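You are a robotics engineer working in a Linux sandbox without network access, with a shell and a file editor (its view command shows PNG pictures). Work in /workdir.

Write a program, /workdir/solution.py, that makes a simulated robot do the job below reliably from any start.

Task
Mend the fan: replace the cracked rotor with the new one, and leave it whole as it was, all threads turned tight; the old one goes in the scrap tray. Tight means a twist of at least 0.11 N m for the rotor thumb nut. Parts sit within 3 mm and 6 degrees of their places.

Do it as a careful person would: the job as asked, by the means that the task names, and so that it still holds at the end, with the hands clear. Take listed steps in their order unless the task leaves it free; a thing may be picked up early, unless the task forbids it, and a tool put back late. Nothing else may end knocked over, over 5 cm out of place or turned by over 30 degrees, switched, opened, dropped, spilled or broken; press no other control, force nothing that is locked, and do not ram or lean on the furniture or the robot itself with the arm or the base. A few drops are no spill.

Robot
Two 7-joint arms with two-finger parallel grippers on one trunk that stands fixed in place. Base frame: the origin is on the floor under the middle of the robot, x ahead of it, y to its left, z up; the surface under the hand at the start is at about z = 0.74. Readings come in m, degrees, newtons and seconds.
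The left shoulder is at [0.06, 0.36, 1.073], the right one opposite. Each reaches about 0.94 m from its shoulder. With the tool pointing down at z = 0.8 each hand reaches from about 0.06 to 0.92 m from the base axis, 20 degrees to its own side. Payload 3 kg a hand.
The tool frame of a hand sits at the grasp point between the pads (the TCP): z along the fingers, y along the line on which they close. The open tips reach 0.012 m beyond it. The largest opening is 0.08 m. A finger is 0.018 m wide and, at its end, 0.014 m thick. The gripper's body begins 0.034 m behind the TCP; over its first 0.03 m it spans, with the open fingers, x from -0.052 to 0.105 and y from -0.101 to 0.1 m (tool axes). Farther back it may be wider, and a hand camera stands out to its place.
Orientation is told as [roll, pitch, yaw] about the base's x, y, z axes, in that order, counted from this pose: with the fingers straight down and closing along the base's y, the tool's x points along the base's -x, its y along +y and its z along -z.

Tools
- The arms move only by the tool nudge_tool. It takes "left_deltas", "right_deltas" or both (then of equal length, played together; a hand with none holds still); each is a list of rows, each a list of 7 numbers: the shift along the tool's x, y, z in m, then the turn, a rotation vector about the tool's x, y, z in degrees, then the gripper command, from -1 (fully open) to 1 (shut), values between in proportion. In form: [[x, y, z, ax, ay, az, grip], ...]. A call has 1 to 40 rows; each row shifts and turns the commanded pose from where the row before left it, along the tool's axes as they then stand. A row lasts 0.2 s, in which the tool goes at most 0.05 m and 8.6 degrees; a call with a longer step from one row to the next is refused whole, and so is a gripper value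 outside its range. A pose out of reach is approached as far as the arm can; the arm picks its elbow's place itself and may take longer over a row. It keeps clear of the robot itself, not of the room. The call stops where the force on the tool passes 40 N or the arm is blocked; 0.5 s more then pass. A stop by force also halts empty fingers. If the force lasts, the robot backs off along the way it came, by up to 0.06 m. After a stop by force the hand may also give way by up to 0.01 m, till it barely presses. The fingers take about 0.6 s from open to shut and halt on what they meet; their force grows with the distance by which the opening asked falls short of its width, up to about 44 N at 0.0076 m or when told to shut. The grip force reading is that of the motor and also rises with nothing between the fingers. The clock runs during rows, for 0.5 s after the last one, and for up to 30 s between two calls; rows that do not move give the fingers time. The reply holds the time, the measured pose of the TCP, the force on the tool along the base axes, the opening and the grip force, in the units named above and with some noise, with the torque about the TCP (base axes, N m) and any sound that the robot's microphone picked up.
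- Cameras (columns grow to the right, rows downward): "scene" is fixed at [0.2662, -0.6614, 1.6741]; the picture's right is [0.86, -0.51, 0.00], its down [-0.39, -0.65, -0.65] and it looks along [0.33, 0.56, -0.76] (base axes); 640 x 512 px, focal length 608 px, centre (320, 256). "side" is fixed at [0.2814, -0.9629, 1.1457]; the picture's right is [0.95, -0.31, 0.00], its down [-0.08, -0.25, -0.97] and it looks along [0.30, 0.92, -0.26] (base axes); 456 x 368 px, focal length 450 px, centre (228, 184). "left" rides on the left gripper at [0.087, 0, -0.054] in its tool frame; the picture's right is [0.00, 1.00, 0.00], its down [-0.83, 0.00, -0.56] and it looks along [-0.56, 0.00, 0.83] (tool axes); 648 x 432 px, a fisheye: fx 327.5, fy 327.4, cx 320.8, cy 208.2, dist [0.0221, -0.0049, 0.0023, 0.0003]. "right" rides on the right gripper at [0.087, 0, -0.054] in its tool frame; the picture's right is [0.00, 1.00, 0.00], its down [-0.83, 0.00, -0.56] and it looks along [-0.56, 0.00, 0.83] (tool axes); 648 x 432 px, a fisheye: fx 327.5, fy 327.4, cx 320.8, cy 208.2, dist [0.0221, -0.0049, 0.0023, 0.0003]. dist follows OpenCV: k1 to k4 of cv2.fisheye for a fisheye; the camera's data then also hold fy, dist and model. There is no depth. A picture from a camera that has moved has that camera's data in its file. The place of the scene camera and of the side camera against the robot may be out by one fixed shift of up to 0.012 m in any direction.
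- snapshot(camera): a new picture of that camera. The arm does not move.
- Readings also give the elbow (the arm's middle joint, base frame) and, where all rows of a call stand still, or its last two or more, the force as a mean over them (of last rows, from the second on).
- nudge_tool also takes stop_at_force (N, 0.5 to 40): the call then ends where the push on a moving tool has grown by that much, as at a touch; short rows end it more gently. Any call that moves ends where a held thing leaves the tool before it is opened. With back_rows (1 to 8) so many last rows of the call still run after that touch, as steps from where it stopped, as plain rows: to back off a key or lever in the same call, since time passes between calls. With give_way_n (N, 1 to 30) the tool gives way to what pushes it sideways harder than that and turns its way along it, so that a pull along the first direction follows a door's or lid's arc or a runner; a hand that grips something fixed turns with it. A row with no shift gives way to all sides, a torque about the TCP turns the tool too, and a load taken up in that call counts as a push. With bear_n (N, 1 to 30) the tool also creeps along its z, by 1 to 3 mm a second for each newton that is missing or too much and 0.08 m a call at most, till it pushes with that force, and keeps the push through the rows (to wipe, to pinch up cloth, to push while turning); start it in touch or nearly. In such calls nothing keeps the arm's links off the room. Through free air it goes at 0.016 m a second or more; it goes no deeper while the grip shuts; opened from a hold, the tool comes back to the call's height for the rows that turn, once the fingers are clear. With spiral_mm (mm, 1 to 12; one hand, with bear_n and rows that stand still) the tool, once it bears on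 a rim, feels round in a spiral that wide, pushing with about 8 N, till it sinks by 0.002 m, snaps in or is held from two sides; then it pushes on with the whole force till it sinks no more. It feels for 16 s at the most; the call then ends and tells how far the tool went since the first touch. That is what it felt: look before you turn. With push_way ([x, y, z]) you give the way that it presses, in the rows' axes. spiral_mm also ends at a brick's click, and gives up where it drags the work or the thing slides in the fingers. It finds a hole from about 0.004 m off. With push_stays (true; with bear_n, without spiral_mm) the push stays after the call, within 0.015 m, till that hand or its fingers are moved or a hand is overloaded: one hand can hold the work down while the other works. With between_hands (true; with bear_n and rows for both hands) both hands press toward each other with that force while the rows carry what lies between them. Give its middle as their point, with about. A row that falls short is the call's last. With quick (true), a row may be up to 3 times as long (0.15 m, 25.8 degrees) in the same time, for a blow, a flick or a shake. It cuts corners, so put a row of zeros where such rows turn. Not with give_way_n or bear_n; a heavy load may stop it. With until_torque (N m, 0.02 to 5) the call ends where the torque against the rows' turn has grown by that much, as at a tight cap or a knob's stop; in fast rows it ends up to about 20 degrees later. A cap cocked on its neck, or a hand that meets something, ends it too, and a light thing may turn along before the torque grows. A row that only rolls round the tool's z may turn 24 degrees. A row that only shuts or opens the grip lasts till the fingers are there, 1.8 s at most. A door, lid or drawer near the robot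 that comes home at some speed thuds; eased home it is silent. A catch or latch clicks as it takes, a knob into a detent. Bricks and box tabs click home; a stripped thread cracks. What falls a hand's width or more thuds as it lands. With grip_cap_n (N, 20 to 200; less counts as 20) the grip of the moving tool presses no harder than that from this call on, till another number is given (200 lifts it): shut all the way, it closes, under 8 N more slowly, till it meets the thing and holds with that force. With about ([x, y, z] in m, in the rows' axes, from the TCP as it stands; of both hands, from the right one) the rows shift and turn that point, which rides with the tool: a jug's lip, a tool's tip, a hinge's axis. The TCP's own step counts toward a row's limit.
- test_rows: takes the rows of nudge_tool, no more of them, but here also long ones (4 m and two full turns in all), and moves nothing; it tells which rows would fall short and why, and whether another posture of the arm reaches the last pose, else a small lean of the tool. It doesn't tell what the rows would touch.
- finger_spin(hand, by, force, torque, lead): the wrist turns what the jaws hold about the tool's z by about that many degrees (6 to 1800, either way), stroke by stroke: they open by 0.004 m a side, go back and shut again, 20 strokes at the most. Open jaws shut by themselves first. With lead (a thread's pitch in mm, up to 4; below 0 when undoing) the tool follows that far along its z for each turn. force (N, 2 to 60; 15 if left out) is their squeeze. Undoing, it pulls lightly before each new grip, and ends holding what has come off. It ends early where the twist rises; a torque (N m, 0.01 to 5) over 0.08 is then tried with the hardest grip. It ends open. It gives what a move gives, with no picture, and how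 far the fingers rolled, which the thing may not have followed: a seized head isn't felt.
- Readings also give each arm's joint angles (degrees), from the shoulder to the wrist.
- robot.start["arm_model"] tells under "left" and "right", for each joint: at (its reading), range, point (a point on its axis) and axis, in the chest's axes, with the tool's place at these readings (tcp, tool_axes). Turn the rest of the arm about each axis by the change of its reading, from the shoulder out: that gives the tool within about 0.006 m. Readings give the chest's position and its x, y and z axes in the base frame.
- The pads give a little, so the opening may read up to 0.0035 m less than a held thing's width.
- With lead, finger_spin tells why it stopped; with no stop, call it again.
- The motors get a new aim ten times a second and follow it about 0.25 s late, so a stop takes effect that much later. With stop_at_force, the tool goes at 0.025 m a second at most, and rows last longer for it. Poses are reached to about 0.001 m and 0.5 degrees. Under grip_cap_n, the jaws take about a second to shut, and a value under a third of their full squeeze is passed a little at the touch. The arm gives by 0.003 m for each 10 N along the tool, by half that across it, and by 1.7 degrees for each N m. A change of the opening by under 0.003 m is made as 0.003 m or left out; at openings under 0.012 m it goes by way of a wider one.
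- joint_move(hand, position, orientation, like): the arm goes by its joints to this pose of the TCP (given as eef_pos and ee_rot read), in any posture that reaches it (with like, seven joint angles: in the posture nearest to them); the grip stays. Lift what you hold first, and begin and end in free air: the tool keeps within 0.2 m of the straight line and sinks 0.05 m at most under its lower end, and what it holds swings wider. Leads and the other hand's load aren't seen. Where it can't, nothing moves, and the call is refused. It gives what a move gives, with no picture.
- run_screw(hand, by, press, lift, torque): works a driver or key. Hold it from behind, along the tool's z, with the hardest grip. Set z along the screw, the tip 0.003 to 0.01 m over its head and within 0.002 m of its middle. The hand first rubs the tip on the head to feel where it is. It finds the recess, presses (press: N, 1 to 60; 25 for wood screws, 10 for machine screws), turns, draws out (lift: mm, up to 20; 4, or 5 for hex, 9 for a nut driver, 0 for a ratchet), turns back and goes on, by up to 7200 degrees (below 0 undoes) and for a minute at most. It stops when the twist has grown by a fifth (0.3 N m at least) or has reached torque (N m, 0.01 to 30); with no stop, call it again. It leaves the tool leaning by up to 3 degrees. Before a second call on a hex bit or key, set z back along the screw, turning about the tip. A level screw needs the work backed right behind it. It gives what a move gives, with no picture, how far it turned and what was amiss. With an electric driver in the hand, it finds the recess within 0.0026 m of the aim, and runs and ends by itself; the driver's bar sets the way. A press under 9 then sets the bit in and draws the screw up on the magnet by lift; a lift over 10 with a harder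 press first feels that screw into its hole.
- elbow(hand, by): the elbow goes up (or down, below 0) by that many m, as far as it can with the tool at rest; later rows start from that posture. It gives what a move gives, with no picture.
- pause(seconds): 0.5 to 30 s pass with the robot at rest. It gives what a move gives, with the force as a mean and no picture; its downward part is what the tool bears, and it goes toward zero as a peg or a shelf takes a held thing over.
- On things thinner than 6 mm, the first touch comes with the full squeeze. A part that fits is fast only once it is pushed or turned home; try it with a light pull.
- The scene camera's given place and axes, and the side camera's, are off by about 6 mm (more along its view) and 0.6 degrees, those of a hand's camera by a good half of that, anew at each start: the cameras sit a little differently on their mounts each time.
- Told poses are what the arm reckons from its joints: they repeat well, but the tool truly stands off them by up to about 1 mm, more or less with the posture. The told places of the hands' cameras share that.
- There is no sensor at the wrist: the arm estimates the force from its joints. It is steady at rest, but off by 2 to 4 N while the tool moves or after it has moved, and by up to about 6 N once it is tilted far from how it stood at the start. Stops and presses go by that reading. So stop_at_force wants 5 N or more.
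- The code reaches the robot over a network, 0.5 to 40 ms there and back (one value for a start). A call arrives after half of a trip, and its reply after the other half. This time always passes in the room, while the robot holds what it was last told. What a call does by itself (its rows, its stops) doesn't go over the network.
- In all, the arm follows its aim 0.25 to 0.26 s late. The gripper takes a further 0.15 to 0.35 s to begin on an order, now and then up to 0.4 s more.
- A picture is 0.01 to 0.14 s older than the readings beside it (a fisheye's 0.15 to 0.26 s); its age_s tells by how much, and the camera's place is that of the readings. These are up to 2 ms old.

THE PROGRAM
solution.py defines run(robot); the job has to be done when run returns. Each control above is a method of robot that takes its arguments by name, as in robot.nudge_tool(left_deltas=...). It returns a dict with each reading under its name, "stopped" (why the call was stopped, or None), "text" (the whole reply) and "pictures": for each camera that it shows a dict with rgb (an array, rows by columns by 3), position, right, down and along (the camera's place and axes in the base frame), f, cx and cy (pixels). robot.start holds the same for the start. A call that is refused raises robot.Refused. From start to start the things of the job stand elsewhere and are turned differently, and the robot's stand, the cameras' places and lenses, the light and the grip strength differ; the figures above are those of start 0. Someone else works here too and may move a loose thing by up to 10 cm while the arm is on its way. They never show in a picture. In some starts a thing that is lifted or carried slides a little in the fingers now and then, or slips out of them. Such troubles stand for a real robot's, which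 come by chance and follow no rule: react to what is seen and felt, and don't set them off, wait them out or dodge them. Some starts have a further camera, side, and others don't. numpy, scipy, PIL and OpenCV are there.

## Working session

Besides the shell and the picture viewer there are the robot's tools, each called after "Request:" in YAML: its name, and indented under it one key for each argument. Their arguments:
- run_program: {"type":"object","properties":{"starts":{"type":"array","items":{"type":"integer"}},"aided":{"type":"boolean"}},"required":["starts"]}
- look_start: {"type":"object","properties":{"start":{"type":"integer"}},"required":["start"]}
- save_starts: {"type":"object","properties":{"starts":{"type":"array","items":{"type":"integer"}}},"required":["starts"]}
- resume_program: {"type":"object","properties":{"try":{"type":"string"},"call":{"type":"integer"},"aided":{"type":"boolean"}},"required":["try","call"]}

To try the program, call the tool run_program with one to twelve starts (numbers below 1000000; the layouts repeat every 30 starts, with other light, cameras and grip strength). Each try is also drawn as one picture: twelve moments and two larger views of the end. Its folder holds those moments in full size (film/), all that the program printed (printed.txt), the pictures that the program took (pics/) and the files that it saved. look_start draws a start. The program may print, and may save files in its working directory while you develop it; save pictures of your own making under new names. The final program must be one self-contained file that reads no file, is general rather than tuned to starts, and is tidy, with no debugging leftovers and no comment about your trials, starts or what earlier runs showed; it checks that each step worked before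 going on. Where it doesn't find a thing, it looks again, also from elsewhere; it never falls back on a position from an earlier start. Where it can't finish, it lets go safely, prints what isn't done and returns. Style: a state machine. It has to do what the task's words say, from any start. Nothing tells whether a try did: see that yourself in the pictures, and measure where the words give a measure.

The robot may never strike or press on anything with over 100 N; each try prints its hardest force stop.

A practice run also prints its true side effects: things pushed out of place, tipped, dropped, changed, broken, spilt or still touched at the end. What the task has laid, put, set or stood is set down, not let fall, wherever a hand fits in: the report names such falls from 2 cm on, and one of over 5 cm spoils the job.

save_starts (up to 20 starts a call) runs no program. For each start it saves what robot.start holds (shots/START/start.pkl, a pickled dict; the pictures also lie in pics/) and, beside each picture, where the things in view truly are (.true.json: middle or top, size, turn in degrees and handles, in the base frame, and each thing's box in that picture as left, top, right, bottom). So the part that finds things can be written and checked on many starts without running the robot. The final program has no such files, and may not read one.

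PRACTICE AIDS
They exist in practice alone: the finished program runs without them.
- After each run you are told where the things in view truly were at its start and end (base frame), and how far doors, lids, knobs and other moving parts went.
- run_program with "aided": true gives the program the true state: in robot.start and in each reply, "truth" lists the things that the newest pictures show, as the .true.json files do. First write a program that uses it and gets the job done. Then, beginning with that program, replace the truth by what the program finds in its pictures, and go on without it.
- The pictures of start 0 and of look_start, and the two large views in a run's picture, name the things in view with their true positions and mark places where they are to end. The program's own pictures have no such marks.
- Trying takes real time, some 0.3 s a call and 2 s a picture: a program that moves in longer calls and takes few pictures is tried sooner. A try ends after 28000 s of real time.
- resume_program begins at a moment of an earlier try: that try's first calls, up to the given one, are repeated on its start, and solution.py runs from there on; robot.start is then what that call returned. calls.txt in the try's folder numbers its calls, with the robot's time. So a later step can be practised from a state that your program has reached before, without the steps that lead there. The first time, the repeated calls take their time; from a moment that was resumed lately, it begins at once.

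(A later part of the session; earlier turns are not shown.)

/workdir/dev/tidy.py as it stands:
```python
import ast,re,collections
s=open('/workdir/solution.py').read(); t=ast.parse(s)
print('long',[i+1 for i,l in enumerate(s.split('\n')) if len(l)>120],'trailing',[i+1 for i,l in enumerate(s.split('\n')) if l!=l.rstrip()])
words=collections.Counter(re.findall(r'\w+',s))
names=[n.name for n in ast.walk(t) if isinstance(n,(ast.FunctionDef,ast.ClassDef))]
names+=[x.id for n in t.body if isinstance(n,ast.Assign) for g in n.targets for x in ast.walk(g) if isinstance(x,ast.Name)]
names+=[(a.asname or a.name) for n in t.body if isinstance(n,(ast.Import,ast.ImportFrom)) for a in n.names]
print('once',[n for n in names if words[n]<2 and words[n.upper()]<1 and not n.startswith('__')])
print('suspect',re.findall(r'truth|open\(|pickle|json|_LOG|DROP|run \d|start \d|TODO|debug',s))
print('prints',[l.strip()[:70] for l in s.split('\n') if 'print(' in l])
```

```bash
cd /workdir && ls && ls src && cat build.sh && grep -n "turn_back" -A48 src/p*.py | sed -n 1,120p
```

```text
build.sh
dev
dev_old
pics
runs
shots
solution.py
src
src_base
src_final1
src_final2
src_final3
src_final4
src_final5
src_redesign1
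src_redesign2
start0
p0_head.py
p1_see.py
p2_parts.py
p3_hand.py
p4_bench.py
p5_skills.py
p6_job.py
#!/bin/bash
# usage: build.sh [dev [extra.py]]
cd /workdir; python - "$@" <<'PY'
import glob,sys
s='\n\n'.join(open(f).read() for f in sorted(glob.glob('src/p*.py')))
if len(sys.argv)>1: s+=open('dev/log.py').read()
for f in sys.argv[2:]: s+=open(f).read()
open('solution.py','w').write(s); compile(s,'solution.py','exec'); print(len(s.split('\n')),'lines')
PY
src/p6_job.py:183:    def turn_back(self):
src/p6_job.py-184-        """Turns the fan by its knob till it faces as it did before the nut was tightened."""
src/p6_job.py-185-        hand = self.guard.hand
src/p6_job.py-186-        self.see_fan(hand)
src/p6_job.py-187-        if self.grasp(hand, self.guard, self.guard.pose.raised(self.guard.grasp)):
src/p6_job.py-188-            for _ in range(10):
src/p6_job.py-189-                if not self.fan_stays(self.look(hand)) or abs(self.swerve) < 0.5:
src/p6_job.py-190-                    break
src/p6_job.py-191-                hand.move(hand.pose * upright((0, 0), 0, -np.clip(self.swerve + np.sign(self.swerve), -4, 4)))
src/p6_job.py-192-            self.withdraw(hand)
src/p6_job.py-193-        self.see_fan(hand)
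src/p6_job.py-194-        if abs(self.swerve) > 6:
src/p6_job.py-195-            raise Trouble("the fan doesn't follow the hand")
src/p6_job.py-196-
src/p6_job.py-197-    @property
src/p6_job.py-198-    def swerve(self):
src/p6_job.py-199-        return wrap(self.fan.pose.yaw - self.facing)
src/p6_job.py-200-
src/p6_job.py-201-    def check_seat(self, view, part):
src/p6_job.py-202-        seat = self.fan.pose * part.seat
src/p6_job.py-203-        guess, swing = (part.pose, (1, 1, 5)) if part.period else (seat, (0, 0, 0))
src/p6_job.py-204-        pose, support = fit(part.shape, guess, [view], (0.001, 0.001, 0.002), swing)
src/p6_job.py-205-        if support < part.least or not self.sits(part, pose):
src/p6_job.py-206-            raise Trouble(f"the {part.name} doesn't sit right")
src/p6_job.py-207-        part.pose = pose if part is self.new else seat
src/p6_job.py-208-
src/p6_job.py-209-    def check(self):
src/p6_job.py-210-        view = self.see_fan(self.guard.hand)
src/p6_job.py-211-        self.check_seat(view, self.guard)
src/p6_job.py-212-        for clip in self.clips:
src/p6_job.py-213-            try:
src/p6_job.py-214-                self.check_seat(view, clip)
src/p6_job.py-215-            except Trouble:
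src/p6_job.py-216-                self.in_work = [clip]
src/p6_job.py-217-                self.snapped.remove(clip)
src/p6_job.py-218-                self.todo.insert(0, State.FIT_CLIPS)
src/p6_job.py-219-                raise
src/p6_job.py-220-        if not self.rotor_is_scrapped():
src/p6_job.py-221-            self.todo.insert(0, State.SCRAP_ROTOR)
src/p6_job.py-222-            raise Trouble("the cracked rotor is no longer in the tray")
src/p6_job.py-223-
src/p6_job.py-224-    def back_off(self, hand):
src/p6_job.py-225-        """Takes a load straight up off the fan, and a clip out beside it."""
src/p6_job.py-226-        if hand.lost_load:
src/p6_job.py-227-            level = RIM if gap(hand.pose.p, self.fan.pose.p) < self.fan.radius + hand.load.radius else TABLE
src/p6_job.py-228-            hand.load.pose = upright(hand.pose.p, level, (hand.pose * hand.held).yaw)
src/p6_job.py-229-            if hand.load not in self.in_work:
src/p6_job.py-230-                self.in_work.insert(0, hand.load)
src/p6_job.py-231-            hand.load = None
```

```bash
cd /workdir && sed -i '188s/range(10)/range(14)/' src/p6_job.py && ./build.sh && python dev/tidy.py; cp -r src src_final6; cp solution.py dev/clean_060.py; cat src/p6_job.py
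```

```text
1792 lines
long [] trailing []
once []
suspect []
prints ['print(f"Trouble trying to {state.value}: {trouble}.")', 'print(f"Trouble trying to {State.FINISH.value}: {trouble}.")', 'print("Not done: " + "; ".join(state.value for state in self.todo) + "', 'print("The fan is mended.")']
# ---------------------------------------------------------------- the state machine

class State(Enum):
    SURVEY = "look the table over"
    PULL_CLIPS = "pull the clips off"
    LIFT_GUARD = "lift the guard off"
    UNDO_NUT = "undo the thumb nut"
    SCRAP_ROTOR = "lay the cracked rotor in the scrap tray"
    FIT_ROTOR = "put the new rotor on"
    FIT_NUT = "screw the thumb nut on"
    TIGHTEN_NUT = "tighten the thumb nut"
    FIT_GUARD = "put the guard on"
    FIT_CLIPS = "push the clips on"
    TURN_BACK = "turn the fan back as it stood"
    CHECK = "check the work"
    RECOVER = "put things in order"
    FINISH = "take the hands away"


TRIES = 5  # of one step


class Job(Fitter):
    """Has one method for each state. Each checks its work, and raises Trouble if that isn't right."""

    def __init__(self, robot):
        super().__init__(robot)
        self.todo = [state for state in State if state not in (State.RECOVER, State.FINISH)]
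        self.facing = None  # the fan's yaw before the work
        self.snapped = []  # clips that are home again
        self.in_work = []  # the parts whose places are in doubt if there is trouble

    def run(self):
        state, failures = State.SURVEY, Counter()
        while state is not State.FINISH:
            try:
                getattr(self, state.name.lower())()
                if state in self.todo:
                    self.todo.remove(state)
                self.in_work = []
                state = self.todo[0] if self.todo else State.FINISH
            except Trouble as trouble:
                print(f"Trouble trying to {state.value}: {trouble}.")
                failures[self.todo[0]] += 1
                state = State.RECOVER if failures[self.todo[0]] < TRIES else State.FINISH
        self.finish()

    def survey(self):
        self.find_fan()
        views = list(self.tour(self.hands[::-1], stops=2))
        for hand in self.hands:
            self.calibrate(hand)
        self.facing = self.fan.pose.yaw
        for thing in (self.new, self.tray):
            thing.pose, _ = best(found for view in views for found in self.anywhere(view, thing))
            thing.hand = self.hands[0]
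            if not thing.pose:
                self.locate(thing)
            thing.hand = min(self.hands, key=lambda hand: gap(hand.shoulder, thing.pose.p))
            self.bench.account_for(thing)
        self.old.hand = self.tray.hand
        self.guard.hand = self.nut.hand = self.other(self.tray.hand)

    def remove(self, part):
        if part.seated:
            self.in_work = [part]
            self.take_off(part)
            self.put_aside(part.hand)
            self.let_go_of_fan(self.other(part.hand))

    def pull_clips(self):
        for clip in self.clips:
            self.remove(clip)

    def lift_guard(self):
        self.remove(self.guard)

    def undo_nut(self):
        self.remove(self.nut)

    def scrap_rotor(self):
        hand, tray = self.old.hand, self.tray
        self.locate(tray)
        self.in_work = [self.old]
        self.take(self.old)
        for _ in range(3):
            before = tray.pose
            tray.pose = self.nearby(self.look(hand, upright(before.p, TABLE + 0.22)), tray, before) or before
            if tray.pose is not before and gap(tray.pose.p, before.p) < 0.01:
                break
        else:
            raise Trouble("the scrap tray can't be measured")
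        self.travel(hand, self.above(hand, upright(tray.pose.p, TABLE + self.old.grasp)))
        self.regard(hand)
        if not self.set_down(hand, TABLE + TRAY_FLOOR) or not self.rotor_is_scrapped():
            raise Trouble("the cracked rotor doesn't lie in the tray")

    def rotor_is_scrapped(self):
        self.locate(self.tray)
        floor = upright(self.tray.pose.p, TABLE + TRAY_FLOOR, self.old.pose.yaw)
        pose = self.nearby(self.look(self.tray.hand), self.old, floor)
        self.old.pose = pose or self.old.pose
        return pose is not None and np.abs(self.tray.pose.inverse().place(pose.p)[:2]).max() < 0.03

    def fit_rotor(self):
        hand = self.new.hand
        self.in_work = [self.new]
        self.take(self.new)
        self.offer(hand)
        self.leave_on_fan(hand)
        self.check_seat(self.look(hand), self.new)

    def fit_nut(self):
        hand = self.nut.hand
        self.in_work = [self.nut]
        self.take(self.nut)
        self.offer(hand, rest=0.0075)
        height = self.nut.entry
        for _ in range(7):
            stopped = "rose to the torque" in self.spin_nut(hand, 720, torque=0.16)
            before, height = height, self.centre_on_nut(hand)
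            if stopped and height < 0.002:
                return
            if height > before - 0.0003 and height > 0.002:
                break
        raise Trouble("the thumb nut doesn't run down its thread")

    def tighten_nut(self):
        """Turns the nut on till it drags the whole fan round on the table, which takes more twist than is asked."""
        hand = self.nut.hand
        if gap(hand.pose.p, self.nut.pose.p) > 0.005 or hand.pose.p[2] > self.nut.pose.p[2] + 0.03:
            self.see_fan(hand)
            if not self.straddle(hand, self.nut, self.nut.pose.raised(self.nut.grasp)):
                raise Trouble("the thumb nut can't be gripped")
        for _ in range(4):
            self.centre_on_nut(hand)
            start = self.nut.pose.raised(self.nut.grasp)
            hand.settle(start * upright((0, 0), 0, 16))
            hand.jaws(0)
            self.fan_stays(self.look(hand))
            yaw = self.fan.pose.yaw
            for _ in range(10):
                hand.move(hand.pose * upright((0, 0), 0, -4))
                if self.fan_stays(self.look(hand)) and wrap(yaw - self.fan.pose.yaw) > 1:
                    self.withdraw(hand)
                    return
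            hand.let_go()
        raise Trouble("the thumb nut doesn't get tight")

    def fit_guard(self):
        hand = self.guard.hand
        self.in_work = [self.guard]
        self.take(self.guard)
        self.offer(hand)
        self.leave_on_fan(hand)
        self.check_seat(self.look(hand), self.guard)

    def fit_clips(self):
        for clip in self.clips:
            if clip not in self.snapped:
                self.fit_clip(clip, clip.hand, self.other(clip.hand))
                self.snapped.append(clip)

    def fit_clip(self, clip, hand, holder):
        self.in_work = [clip]
        self.take(clip)
        self.travel(hand, self.beside_pin(clip))
        if holder.opening:
            self.steady(holder)
        hand.sounds.clear()
        self.offer(hand)
        for _ in range(24):
            if "snap" not in hand.sounds and hand.push < 36:
                hand.rise(-0.0015)
        self.leave_on_fan(hand)
        view = self.look(hand)
        hand.move(self.beside_pin(clip))
        self.withdraw(holder)
        if "snap" not in hand.sounds:
            raise Trouble(f"the {clip.name} hasn't snapped home")
        self.check_seat(view, clip)

    def turn_back(self):
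        """Turns the fan by its knob till it faces as it did before the nut was tightened."""
        hand = self.guard.hand
        self.see_fan(hand)
        if self.grasp(hand, self.guard, self.guard.pose.raised(self.guard.grasp)):
            for _ in range(14):
                if not self.fan_stays(self.look(hand)) or abs(self.swerve) < 0.5:
                    break
                hand.move(hand.pose * upright((0, 0), 0, -np.clip(self.swerve + np.sign(self.swerve), -4, 4)))
            self.withdraw(hand)
        self.see_fan(hand)
        if abs(self.swerve) > 6:
            raise Trouble("the fan doesn't follow the hand")

    @property
    def swerve(self):
        return wrap(self.fan.pose.yaw - self.facing)

    def check_seat(self, view, part):
        seat = self.fan.pose * part.seat
        guess, swing = (part.pose, (1, 1, 5)) if part.period else (seat, (0, 0, 0))
        pose, support = fit(part.shape, guess, [view], (0.001, 0.001, 0.002), swing)
        if support < part.least or not self.sits(part, pose):
            raise Trouble(f"the {part.name} doesn't sit right")
        part.pose = pose if part is self.new else seat

    def check(self):
        view = self.see_fan(self.guard.hand)
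        self.check_seat(view, self.guard)
        for clip in self.clips:
            try:
                self.check_seat(view, clip)
            except Trouble:
                self.in_work = [clip]
                self.snapped.remove(clip)
                self.todo.insert(0, State.FIT_CLIPS)
                raise
        if not self.rotor_is_scrapped():
            self.todo.insert(0, State.SCRAP_ROTOR)
            raise Trouble("the cracked rotor is no longer in the tray")

    def back_off(self, hand):
        """Takes a load straight up off the fan, and a clip out beside it."""
        if hand.lost_load:
            level = RIM if gap(hand.pose.p, self.fan.pose.p) < self.fan.radius + hand.load.radius else TABLE
            hand.load.pose = upright(hand.pose.p, level, (hand.pose * hand.held).yaw)
            if hand.load not in self.in_work:
                self.in_work.insert(0, hand.load)
            hand.load = None
            hand.jaws(0.05)
        elif hand.load and gap(hand.pose.p, self.fan.pose.p) < self.fan.radius:
            self.lift_clear(hand)
            if hand.load in self.clips:
                hand.move(self.beside_pin(hand.load))

    def let_go_of_fan(self, hand):
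        if hand.holds_fan:
            self.withdraw(hand)

    def unload(self, hand):
        if hand.lost_load:
            self.back_off(hand)
        elif hand.load:
            self.put_aside(hand)

    def ways_to_free_hands(self):
        return [partial(step, hand) for step in (self.back_off, self.let_go_of_fan, self.unload) for hand in self.hands]

    def recover(self):
        """Empties the hands, finds the parts that were in work, and stands up those that have fallen."""
        self.hands[0].call("pause", seconds=0.5)
        for step in self.ways_to_free_hands():
            step()
        for hand in self.hands:
            if hand.pose.p[2] < RIM + 0.07:
                hand.rise(0.05)
        for part in self.in_work:
            self.make_ready(part)
        if State.FIT_ROTOR not in self.todo and not self.new.seated:
            self.todo.insert(0, State.FIT_ROTOR)

    def retire(self, hand):
        """Parks a hand; a load for which no place was found is first stood on whatever lies under it."""
        if hand.load:
            hand.feel(hand.pose.at_height(TABLE))
            self.withdraw(hand)
        self.park(hand)

    def finish(self):
        for step in self.ways_to_free_hands() + [partial(self.retire, hand) for hand in self.hands]:
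            try:
                step()
            except Trouble as trouble:
                print(f"Trouble trying to {State.FINISH.value}: {trouble}.")
        if self.todo:
            print("Not done: " + "; ".join(state.value for state in self.todo) + ".")
        else:
            print("The fan is mended.")


def run(robot):
    Job(robot).run()
```

```bash
cd /workdir && cat src/p0_head.py | head -80; grep -n -i -E "truth|debug|start [0-9]|runs/|open\(|pickle|imwrite|TODO" solution.py
```

```text
"""Mends the table fan.

A state machine takes the fan apart (clips, guard, thumb nut, cracked rotor), lays the cracked rotor in the
scrap tray and builds the fan up again with the new one. Every place comes from the hands' cameras: the
outlines of the parts are fitted to the edges in their pictures. Units are m, degrees and newtons.
"""
import copy
import itertools
import math
import re
from collections import Counter
from contextlib import suppress
from dataclasses import dataclass, field, replace
from enum import Enum
from functools import partial

import cv2
import numpy as np
from scipy.spatial.transform import Rotation

TABLE = 0.74
1535:        self.todo = [state for state in State if state not in (State.RECOVER, State.FINISH)]
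1545:                if state in self.todo:
1546:                    self.todo.remove(state)
1548:                state = self.todo[0] if self.todo else State.FINISH
1551:                failures[self.todo[0]] += 1
1552:                state = State.RECOVER if failures[self.todo[0]] < TRIES else State.FINISH
1725:                self.todo.insert(0, State.FIT_CLIPS)
1728:            self.todo.insert(0, State.SCRAP_ROTOR)
1768:        if State.FIT_ROTOR not in self.todo and not self.new.seated:
1769:            self.todo.insert(0, State.FIT_ROTOR)
1784:        if self.todo:
1785:            print("Not done: " + "; ".join(state.value for state in self.todo) + ".")
```

Request:
run_program:
  starts: [133,134,135,136,137,138,139,140,141,142,143,238]
  aided: false

```text
start 133: the program ran to its end; ended at 1100 s after 628 calls; force stops 0; side effects: none; picture: runs/060_start133/film.png
truly, at the start (base frame, m): new rotor middle [0.521, 0.344, 0.757], turned -177.0 degrees; fan guard middle [0.56, 0.0, 0.912], turned -90.0 degrees; rotor thumb nut middle [0.56, 0.0, 0.904], turned -90.0 degrees; guard clip middle [0.56, 0.118, 0.897], turned -90.0 degrees; guard clip middle [0.56, -0.118, 0.897], turned -90.0 degrees; cracked rotor middle [0.56, -0.006, 0.877], turned -90.0 degrees; tfan scrap top [0.525, -0.294, 0.744], turned -60.0 degrees; scrap tray middle [0.525, -0.294, 0.751], turned -60.0 degrees; leaflet middle [0.877, -0.398, 0.873], turned -93.0 degrees; table fan middle [0.56, 0.0, 0.823], turned -90.0 degrees
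truly, at the end (base frame, m): new rotor middle [0.557, 0.003, 0.877], turned 150.0 degrees; fan guard middle [0.562, 0.0, 0.912], turned -89.0 degrees; rotor thumb nut middle [0.562, 0.0, 0.904], turned -129.0 degrees; guard clip middle [0.562, 0.118, 0.897], turned -91.0 degrees; guard clip middle [0.563, -0.118, 0.897], turned -90.0 degrees; cracked rotor middle [0.526, -0.303, 0.761], turned -94.0 degrees; tfan scrap top [0.525, -0.294, 0.744], turned -60.0 degrees; scrap tray middle [0.525, -0.294, 0.751], turned -60.0 degrees; leaflet middle [0.877, -0.398, 0.873], turned -93.0 degrees
Trouble trying to lay the cracked rotor in the scrap tray: the right hand has lost its hold.
The fan is mended.

start 134: the program ran to its end; ended at 1103 s after 622 calls; force stops 0; side effects: none; picture: runs/060_start134/film.png
truly, at the start (base frame, m): new rotor middle [0.639, 0.285, 0.757], turned -94.0 degrees; fan guard middle [0.56, 0.0, 0.912], turned -90.0 degrees; rotor thumb nut middle [0.56, 0.0, 0.904], turned -90.0 degrees; guard clip middle [0.56, 0.118, 0.897], turned -90.0 degrees; guard clip middle [0.56, -0.118, 0.897], turned -90.0 degrees; cracked rotor middle [0.56, -0.006, 0.877], turned -90.0 degrees; tfan scrap top [0.531, -0.291, 0.744], turned -73.0 degrees; table fan middle [0.56, 0.0, 0.823], turned -90.0 degrees; scrap tray middle [0.531, -0.291, 0.751], turned -73.0 degrees
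truly, at the end (base frame, m): new rotor middle [0.561, -0.007, 0.877], turned -90.0 degrees; fan guard middle [0.561, 0.0, 0.912], turned -89.0 degrees; rotor thumb nut middle [0.561, 0.0, 0.904], turned -107.0 degrees; guard clip middle [0.56, 0.118, 0.897], turned -90.0 degrees; guard clip middle [0.561, -0.118, 0.897], turned -91.0 degrees; cracked rotor middle [0.532, -0.299, 0.761], turned -90.0 degrees; tfan scrap top [0.531, -0.291, 0.744], turned -73.0 degrees; scrap tray middle [0.531, -0.291, 0.751], turned -73.0 degrees; leaflet middle [0.843, -0.315, 0.873], turned -84.0 degrees
The fan is mended.

start 135: the program ran to its end; ended at 1122 s after 645 calls; force stops 0; side effects: none; picture: runs/060_start135/film.png
truly, at the start (base frame, m): new rotor middle [0.585, 0.27, 0.757], turned 105.0 degrees; fan guard middle [0.51, -0.1, 0.912], turned -90.0 degrees; rotor thumb nut middle [0.51, -0.1, 0.904], turned -90.0 degrees; guard clip middle [0.51, 0.018, 0.897], turned -90.0 degrees; guard clip middle [0.51, -0.218, 0.897], turned -90.0 degrees; cracked rotor middle [0.51, -0.106, 0.877], turned -90.0 degrees; tfan scrap top [0.554, -0.357, 0.744], turned -83.0 degrees; scrap tray middle [0.554, -0.357, 0.751], turned -83.0 degrees; table fan middle [0.51, -0.1, 0.823], turned -90.0 degrees; leaflet middle [0.801, -0.337, 0.873], turned -95.0 degrees
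truly, at the end (base frame, m): new rotor middle [0.506, -0.098, 0.877], turned 150.0 degrees; fan guard middle [0.512, -0.102, 0.912], turned -90.0 degrees; rotor thumb nut middle [0.512, -0.101, 0.904], turned -113.0 degrees; guard clip middle [0.512, 0.017, 0.897], turned -108.0 degrees; guard clip middle [0.511, -0.219, 0.897], turned -67.0 degrees; cracked rotor middle [0.555, -0.366, 0.761], turned -89.0 degrees; tfan scrap top [0.554, -0.357, 0.744], turned -83.0 degrees; scrap tray middle [0.554, -0.357, 0.751], turned -83.0 degrees; leaflet middle [0.801, -0.337, 0.873], turned -95.0 degrees
The fan is mended.

start 136: the program ran to its end; ended at 1081 s after 592 calls; force stops 0; side effects: none; picture: runs/060_start136/film.png
truly, at the start (base frame, m): new rotor middle [0.485, 0.269, 0.757], turned -11.0 degrees; fan guard middle [0.56, 0.0, 0.912], turned -90.0 degrees; rotor thumb nut middle [0.56, 0.0, 0.904], turned -90.0 degrees; guard clip middle [0.56, 0.118, 0.897], turned -90.0 degrees; guard clip middle [0.56, -0.118, 0.897], turned -90.0 degrees; cracked rotor middle [0.56, -0.006, 0.877], turned -90.0 degrees; tfan scrap top [0.467, -0.265, 0.744], turned -86.0 degrees; table fan middle [0.56, 0.0, 0.823], turned -90.0 degrees; leaflet middle [0.865, -0.291, 0.873], turned -93.0 degrees; scrap tray middle [0.467, -0.265, 0.751], turned -86.0 degrees
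truly, at the end (base frame, m): new rotor middle [0.568, 0.004, 0.877], turned 29.0 degrees; fan guard middle [0.562, 0.001, 0.912], turned -90.0 degrees; rotor thumb nut middle [0.562, 0.001, 0.904], turned -98.0 degrees; guard clip middle [0.563, 0.119, 0.897], turned -90.0 degrees; guard clip middle [0.562, -0.117, 0.897], turned -91.0 degrees; cracked rotor middle [0.467, -0.274, 0.761], turned -90.0 degrees; tfan scrap top [0.467, -0.265, 0.744], turned -86.0 degrees; scrap tray middle [0.467, -0.265, 0.751], turned -86.0 degrees
The fan is mended.

start 137: the program ran to its end; ended at 1201 s after 697 calls; force stops 0; side effects: none; picture: runs/060_start137/film.png
truly, at the start (base frame, m): new rotor middle [0.498, 0.309, 0.757], turned 79.0 degrees; fan guard middle [0.46, 0.0, 0.912], turned -90.0 degrees; rotor thumb nut middle [0.46, 0.0, 0.904], turned -90.0 degrees; guard clip middle [0.46, 0.118, 0.897], turned -90.0 degrees; guard clip middle [0.46, -0.118, 0.897], turned -90.0 degrees; cracked rotor middle [0.46, -0.007, 0.877], turned -90.0 degrees; tfan scrap top [0.443, -0.275, 0.744], turned -84.0 degrees; scrap tray middle [0.443, -0.275, 0.751], turned -84.0 degrees; table fan middle [0.46, 0.0, 0.823], turned -90.0 degrees; leaflet middle [0.747, -0.39, 0.873], turned -83.0 degrees
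truly, at the end (base frame, m): new rotor middle [0.467, 0.004, 0.877], turned 30.0 degrees; fan guard middle [0.461, 0.0, 0.912], turned -90.0 degrees; rotor thumb nut middle [0.461, 0.0, 0.904], turned -109.0 degrees; guard clip middle [0.461, 0.118, 0.897], turned 173.0 degrees; guard clip middle [0.461, -0.118, 0.897], turned -112.0 degrees; cracked rotor middle [0.443, -0.285, 0.761], turned -91.0 degrees; tfan scrap top [0.443, -0.275, 0.744], turned -84.0 degrees; leaflet middle [0.747, -0.39, 0.873], turned -83.0 degrees; scrap tray middle [0.443, -0.275, 0.751], turned -84.0 degrees
Trouble trying to push the clips on: the right hand has lost its hold.
Trouble trying to push the clips on: the left hand has lost its hold.
The fan is mended.

start 138: the program ran to its end; ended at 1117 s after 631 calls; force stops 0; side effects: none; picture: runs/060_start138/film.png
truly, at the start (base frame, m): new rotor middle [0.507, 0.291, 0.757], turned -92.0 degrees; fan guard middle [0.46, 0.0, 0.912], turned -90.0 degrees; rotor thumb nut middle [0.46, 0.0, 0.904], turned -90.0 degrees; guard clip middle [0.46, 0.118, 0.897], turned -90.0 degrees; guard clip middle [0.46, -0.118, 0.897], turned -90.0 degrees; cracked rotor middle [0.46, -0.007, 0.877], turned -90.0 degrees; tfan scrap top [0.448, -0.331, 0.744], turned -94.0 degrees; table fan middle [0.46, 0.0, 0.823], turned -90.0 degrees; scrap tray middle [0.448, -0.331, 0.751], turned -94.0 degrees; leaflet middle [0.801, -0.308, 0.873], turned -88.0 degrees
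truly, at the end (base frame, m): new rotor middle [0.461, -0.005, 0.877], turned -91.0 degrees; fan guard middle [0.461, 0.001, 0.912], turned -90.0 degrees; rotor thumb nut middle [0.461, 0.002, 0.904], turned -96.0 degrees; guard clip middle [0.46, 0.12, 0.897], turned -89.0 degrees; guard clip middle [0.461, -0.116, 0.897], turned -120.0 degrees; cracked rotor middle [0.449, -0.338, 0.761], turned -89.0 degrees; tfan scrap top [0.448, -0.331, 0.744], turned -94.0 degrees; scrap tray middle [0.448, -0.331, 0.751], turned -94.0 degrees; leaflet middle [0.801, -0.308, 0.873], turned -88.0 degrees
The fan is mended.

start 139: the program ran to its end; ended at 1087 s after 605 calls; force stops 0; side effects: none; picture: runs/060_start139/film.png
truly, at the start (base frame, m): new rotor middle [0.39, 0.264, 0.757], turned 90.0 degrees; fan guard middle [0.46, 0.0, 0.912], turned -90.0 degrees; rotor thumb nut middle [0.46, 0.0, 0.904], turned -90.0 degrees; guard clip middle [0.46, 0.118, 0.897], turned -90.0 degrees; guard clip middle [0.46, -0.118, 0.897], turned -90.0 degrees; cracked rotor middle [0.46, -0.007, 0.877], turned -90.0 degrees; tfan scrap top [0.442, -0.312, 0.744], turned -106.0 degrees; table fan middle [0.46, 0.0, 0.823], turned -90.0 degrees; leaflet middle [0.773, -0.267, 0.873], turned -81.0 degrees; scrap tray middle [0.442, -0.312, 0.751], turned -106.0 degrees
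truly, at the end (base frame, m): new rotor middle [0.456, 0.003, 0.877], turned 148.0 degrees; fan guard middle [0.462, 0.0, 0.912], turned -92.0 degrees; rotor thumb nut middle [0.462, 0.0, 0.904], turned -97.0 degrees; guard clip middle [0.466, 0.118, 0.897], turned -90.0 degrees; guard clip middle [0.458, -0.118, 0.897], turned -94.0 degrees; cracked rotor middle [0.441, -0.319, 0.761], turned -89.0 degrees; tfan scrap top [0.442, -0.312, 0.744], turned -106.0 degrees; scrap tray middle [0.442, -0.312, 0.751], turned -106.0 degrees; leaflet middle [0.773, -0.267, 0.873], turned -81.0 degrees
The fan is mended.

start 140: the program ran to its end; ended at 1144 s after 631 calls; force stops 0; side effects: none; picture: runs/060_start140/film.png
truly, at the start (base frame, m): new rotor middle [0.617, 0.342, 0.757], turned -16.0 degrees; fan guard middle [0.56, 0.0, 0.912], turned -90.0 degrees; rotor thumb nut middle [0.56, 0.0, 0.904], turned -90.0 degrees; guard clip middle [0.56, 0.118, 0.897], turned -90.0 degrees; guard clip middle [0.56, -0.118, 0.897], turned -90.0 degrees; cracked rotor middle [0.56, -0.006, 0.877], turned -90.0 degrees; tfan scrap top [0.57, -0.306, 0.744], turned -76.0 degrees; table fan middle [0.56, 0.0, 0.823], turned -90.0 degrees; scrap tray middle [0.57, -0.306, 0.751], turned -76.0 degrees
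truly, at the end (base frame, m): new rotor middle [0.568, 0.002, 0.877], turned 29.0 degrees; fan guard middle [0.562, -0.001, 0.912], turned -90.0 degrees; rotor thumb nut middle [0.562, -0.001, 0.904], turned -115.0 degrees; guard clip middle [0.564, 0.117, 0.897], turned -91.0 degrees; guard clip middle [0.561, -0.119, 0.897], turned -90.0 degrees; cracked rotor middle [0.571, -0.314, 0.761], turned -90.0 degrees; tfan scrap top [0.57, -0.306, 0.744], turned -76.0 degrees; scrap tray middle [0.57, -0.306, 0.751], turned -76.0 degrees
Trouble trying to put the guard on: the left hand has lost its hold.
The fan is mended.

start 141: the program ran to its end; ended at 1060 s after 614 calls; force stops 0; side effects: none; picture: runs/060_start141/film.png
truly, at the start (base frame, m): new rotor middle [0.598, 0.25, 0.757], turned -67.0 degrees; fan guard middle [0.51, -0.05, 0.912], turned -90.0 degrees; rotor thumb nut middle [0.51, -0.05, 0.904], turned -90.0 degrees; guard clip middle [0.51, 0.068, 0.897], turned -90.0 degrees; guard clip middle [0.51, -0.168, 0.897], turned -90.0 degrees; cracked rotor middle [0.51, -0.056, 0.877], turned -90.0 degrees; tfan scrap top [0.519, -0.34, 0.744], turned -92.0 degrees; scrap tray middle [0.519, -0.34, 0.751], turned -92.0 degrees; table fan middle [0.51, -0.05, 0.823], turned -90.0 degrees; leaflet middle [0.796, -0.423, 0.873], turned -87.0 degrees
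truly, at the end (base frame, m): new rotor middle [0.511, -0.057, 0.877], turned -90.0 degrees; fan guard middle [0.511, -0.051, 0.912], turned -90.0 degrees; rotor thumb nut middle [0.511, -0.05, 0.904], turned -113.0 degrees; guard clip middle [0.511, 0.068, 0.897], turned -89.0 degrees; guard clip middle [0.511, -0.168, 0.897], turned -90.0 degrees; cracked rotor middle [0.52, -0.348, 0.761], turned -90.0 degrees; tfan scrap top [0.519, -0.34, 0.744], turned -92.0 degrees; scrap tray middle [0.519, -0.34, 0.751], turned -92.0 degrees; leaflet middle [0.796, -0.423, 0.873], turned -87.0 degrees
The fan is mended.

start 142: the program ran to its end; ended at 1092 s after 637 calls; force stops 0; side effects: none; picture: runs/060_start142/film.png
truly, at the start (base frame, m): new rotor middle [0.647, 0.33, 0.757], turned 132.0 degrees; fan guard middle [0.61, 0.05, 0.912], turned -90.0 degrees; rotor thumb nut middle [0.61, 0.05, 0.904], turned -90.0 degrees; guard clip middle [0.61, 0.168, 0.897], turned -90.0 degrees; guard clip middle [0.61, -0.068, 0.897], turned -90.0 degrees; cracked rotor middle [0.61, 0.044, 0.877], turned -90.0 degrees; tfan scrap top [0.546, -0.273, 0.744], turned -96.0 degrees; table fan middle [0.61, 0.05, 0.823], turned -90.0 degrees; scrap tray middle [0.546, -0.273, 0.751], turned -96.0 degrees
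truly, at the end (base frame, m): new rotor middle [0.607, 0.054, 0.877], turned 148.0 degrees; fan guard middle [0.612, 0.05, 0.912], turned -92.0 degrees; rotor thumb nut middle [0.613, 0.051, 0.904], turned -95.0 degrees; guard clip middle [0.616, 0.169, 0.897], turned -91.0 degrees; guard clip middle [0.609, -0.067, 0.897], turned -93.0 degrees; cracked rotor middle [0.546, -0.28, 0.761], turned -90.0 degrees; tfan scrap top [0.546, -0.273, 0.744], turned -96.0 degrees; scrap tray middle [0.546, -0.273, 0.751], turned -96.0 degrees
The fan is mended.

start 143: the program ran to its end; ended at 1122 s after 647 calls; force stops 0; side effects: none; picture: runs/060_start143/film.png
truly, at the start (base frame, m): new rotor middle [0.55, 0.297, 0.757], turned 77.0 degrees; fan guard middle [0.46, 0.0, 0.912], turned -90.0 degrees; rotor thumb nut middle [0.46, 0.0, 0.904], turned -90.0 degrees; guard clip middle [0.46, 0.118, 0.897], turned -90.0 degrees; guard clip middle [0.46, -0.118, 0.897], turned -90.0 degrees; cracked rotor middle [0.46, -0.006, 0.877], turned -90.0 degrees; tfan scrap top [0.517, -0.275, 0.744], turned -89.0 degrees; scrap tray middle [0.517, -0.275, 0.751], turned -89.0 degrees; table fan middle [0.46, 0.0, 0.823], turned -90.0 degrees; leaflet middle [0.786, -0.215, 0.873], turned -87.0 degrees
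truly, at the end (base frame, m): new rotor middle [0.469, 0.003, 0.877], turned 30.0 degrees; fan guard middle [0.463, 0.001, 0.912], turned -90.0 degrees; rotor thumb nut middle [0.463, 0.001, 0.904], turned -102.0 degrees; guard clip middle [0.462, 0.119, 0.897], turned -91.0 degrees; guard clip middle [0.464, -0.117, 0.897], turned -90.0 degrees; cracked rotor middle [0.518, -0.283, 0.761], turned -90.0 degrees; tfan scrap top [0.517, -0.275, 0.744], turned -89.0 degrees; scrap tray middle [0.517, -0.275, 0.751], turned -89.0 degrees
The fan is mended.

start 238: the program ran to its end; ended at 1106 s after 623 calls; force stops 0; side effects: none; picture: runs/060_start238/film.png
truly, at the start (base frame, m): new rotor middle [0.733, 0.352, 0.757], turned 145.0 degrees; fan guard middle [0.76, 0.0, 0.912], turned -90.0 degrees; rotor thumb nut middle [0.76, 0.0, 0.904], turned -90.0 degrees; guard clip middle [0.76, 0.118, 0.897], turned -90.0 degrees; guard clip middle [0.76, -0.118, 0.897], turned -90.0 degrees; cracked rotor middle [0.76, -0.006, 0.877], turned -90.0 degrees; tfan scrap top [0.734, -0.315, 0.744], turned -92.0 degrees; scrap tray middle [0.734, -0.315, 0.751], turned -92.0 degrees; table fan middle [0.76, 0.0, 0.823], turned -90.0 degrees
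truly, at the end (base frame, m): new rotor middle [0.757, 0.003, 0.877], turned 148.0 degrees; fan guard middle [0.763, 0.0, 0.912], turned -90.0 degrees; rotor thumb nut middle [0.763, 0.0, 0.904], turned -155.0 degrees; guard clip middle [0.762, 0.118, 0.897], turned -91.0 degrees; guard clip middle [0.763, -0.118, 0.897], turned -91.0 degrees; cracked rotor middle [0.733, -0.322, 0.761], turned -89.0 degrees; tfan scrap top [0.734, -0.315, 0.744], turned -92.0 degrees; scrap tray middle [0.734, -0.315, 0.751], turned -92.0 degrees
The fan is mended.
```

View /workdir/runs/060_start137/film.png

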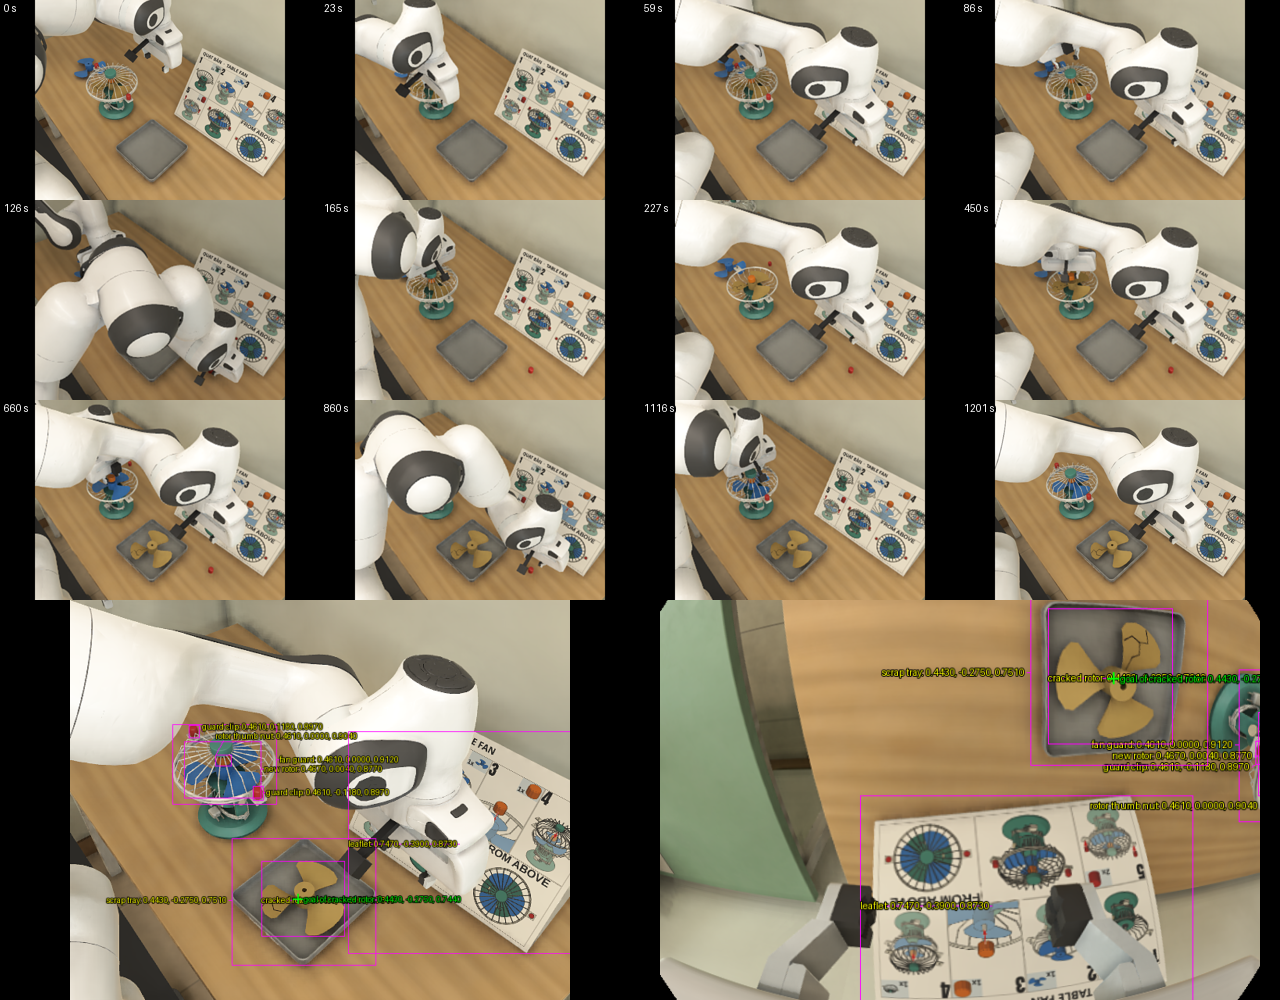

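```bash
cd /workdir && cmp solution.py dev/clean_060.py && echo same && ls runs/060_start133 && for s in 133 137 140; do echo == $s; cat runs/060_start$s/printed.txt | head; grep -n -i -E "thud|left the tool|leaves|slid|slip" runs/060_start$s/calls.txt | head -5; done; head -c 600 runs/060_start133/calls.txt
```

```text
same
calls.txt
film
film.png
pics
printed.txt
solution.py
== 133
Trouble trying to lay the cracked rotor in the scrap tray: the right hand has lost its hold.
The fan is mended.
== 137
Trouble trying to push the clips on: the right hand has lost its hold.
Trouble trying to push the clips on: the left hand has lost its hold.
The fan is mended.
== 140
Trouble trying to put the guard on: the left hand has lost its hold.
The fan is mended.
1 1.9 s nudge_tool
2 4.1 s nudge_tool
3 5.0 s nudge_tool
4 5.1 s snapshot
5 9.4 s nudge_tool
6 10.4 s nudge_tool
7 10.4 s snapshot
8 13.4 s nudge_tool
9 14.4 s nudge_tool
10 14.4 s snapshot
11 17.5 s nudge_tool
12 19.9 s nudge_tool
13 20.8 s nudge_tool
14 20.9 s snapshot
15 23.9 s nudge_tool
16 24.8 s nudge_tool
17 24.9 s snapshot
18 29.1 s nudge_tool
19 30.1 s nudge_tool
20 31.0 s nudge_tool
21 31.0 s snapshot
22 33.3 s nudge_tool
23 34.3 s nudge_tool
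24 34.3 s snapshot
25 36.1 s nudge_tool
26 37.0 s nudge_tool
27 37.1 s snapshot
28 39.0 s nudge_tool
29 40.0 s nudge_tool
30 40.0 s snapshot
31
```

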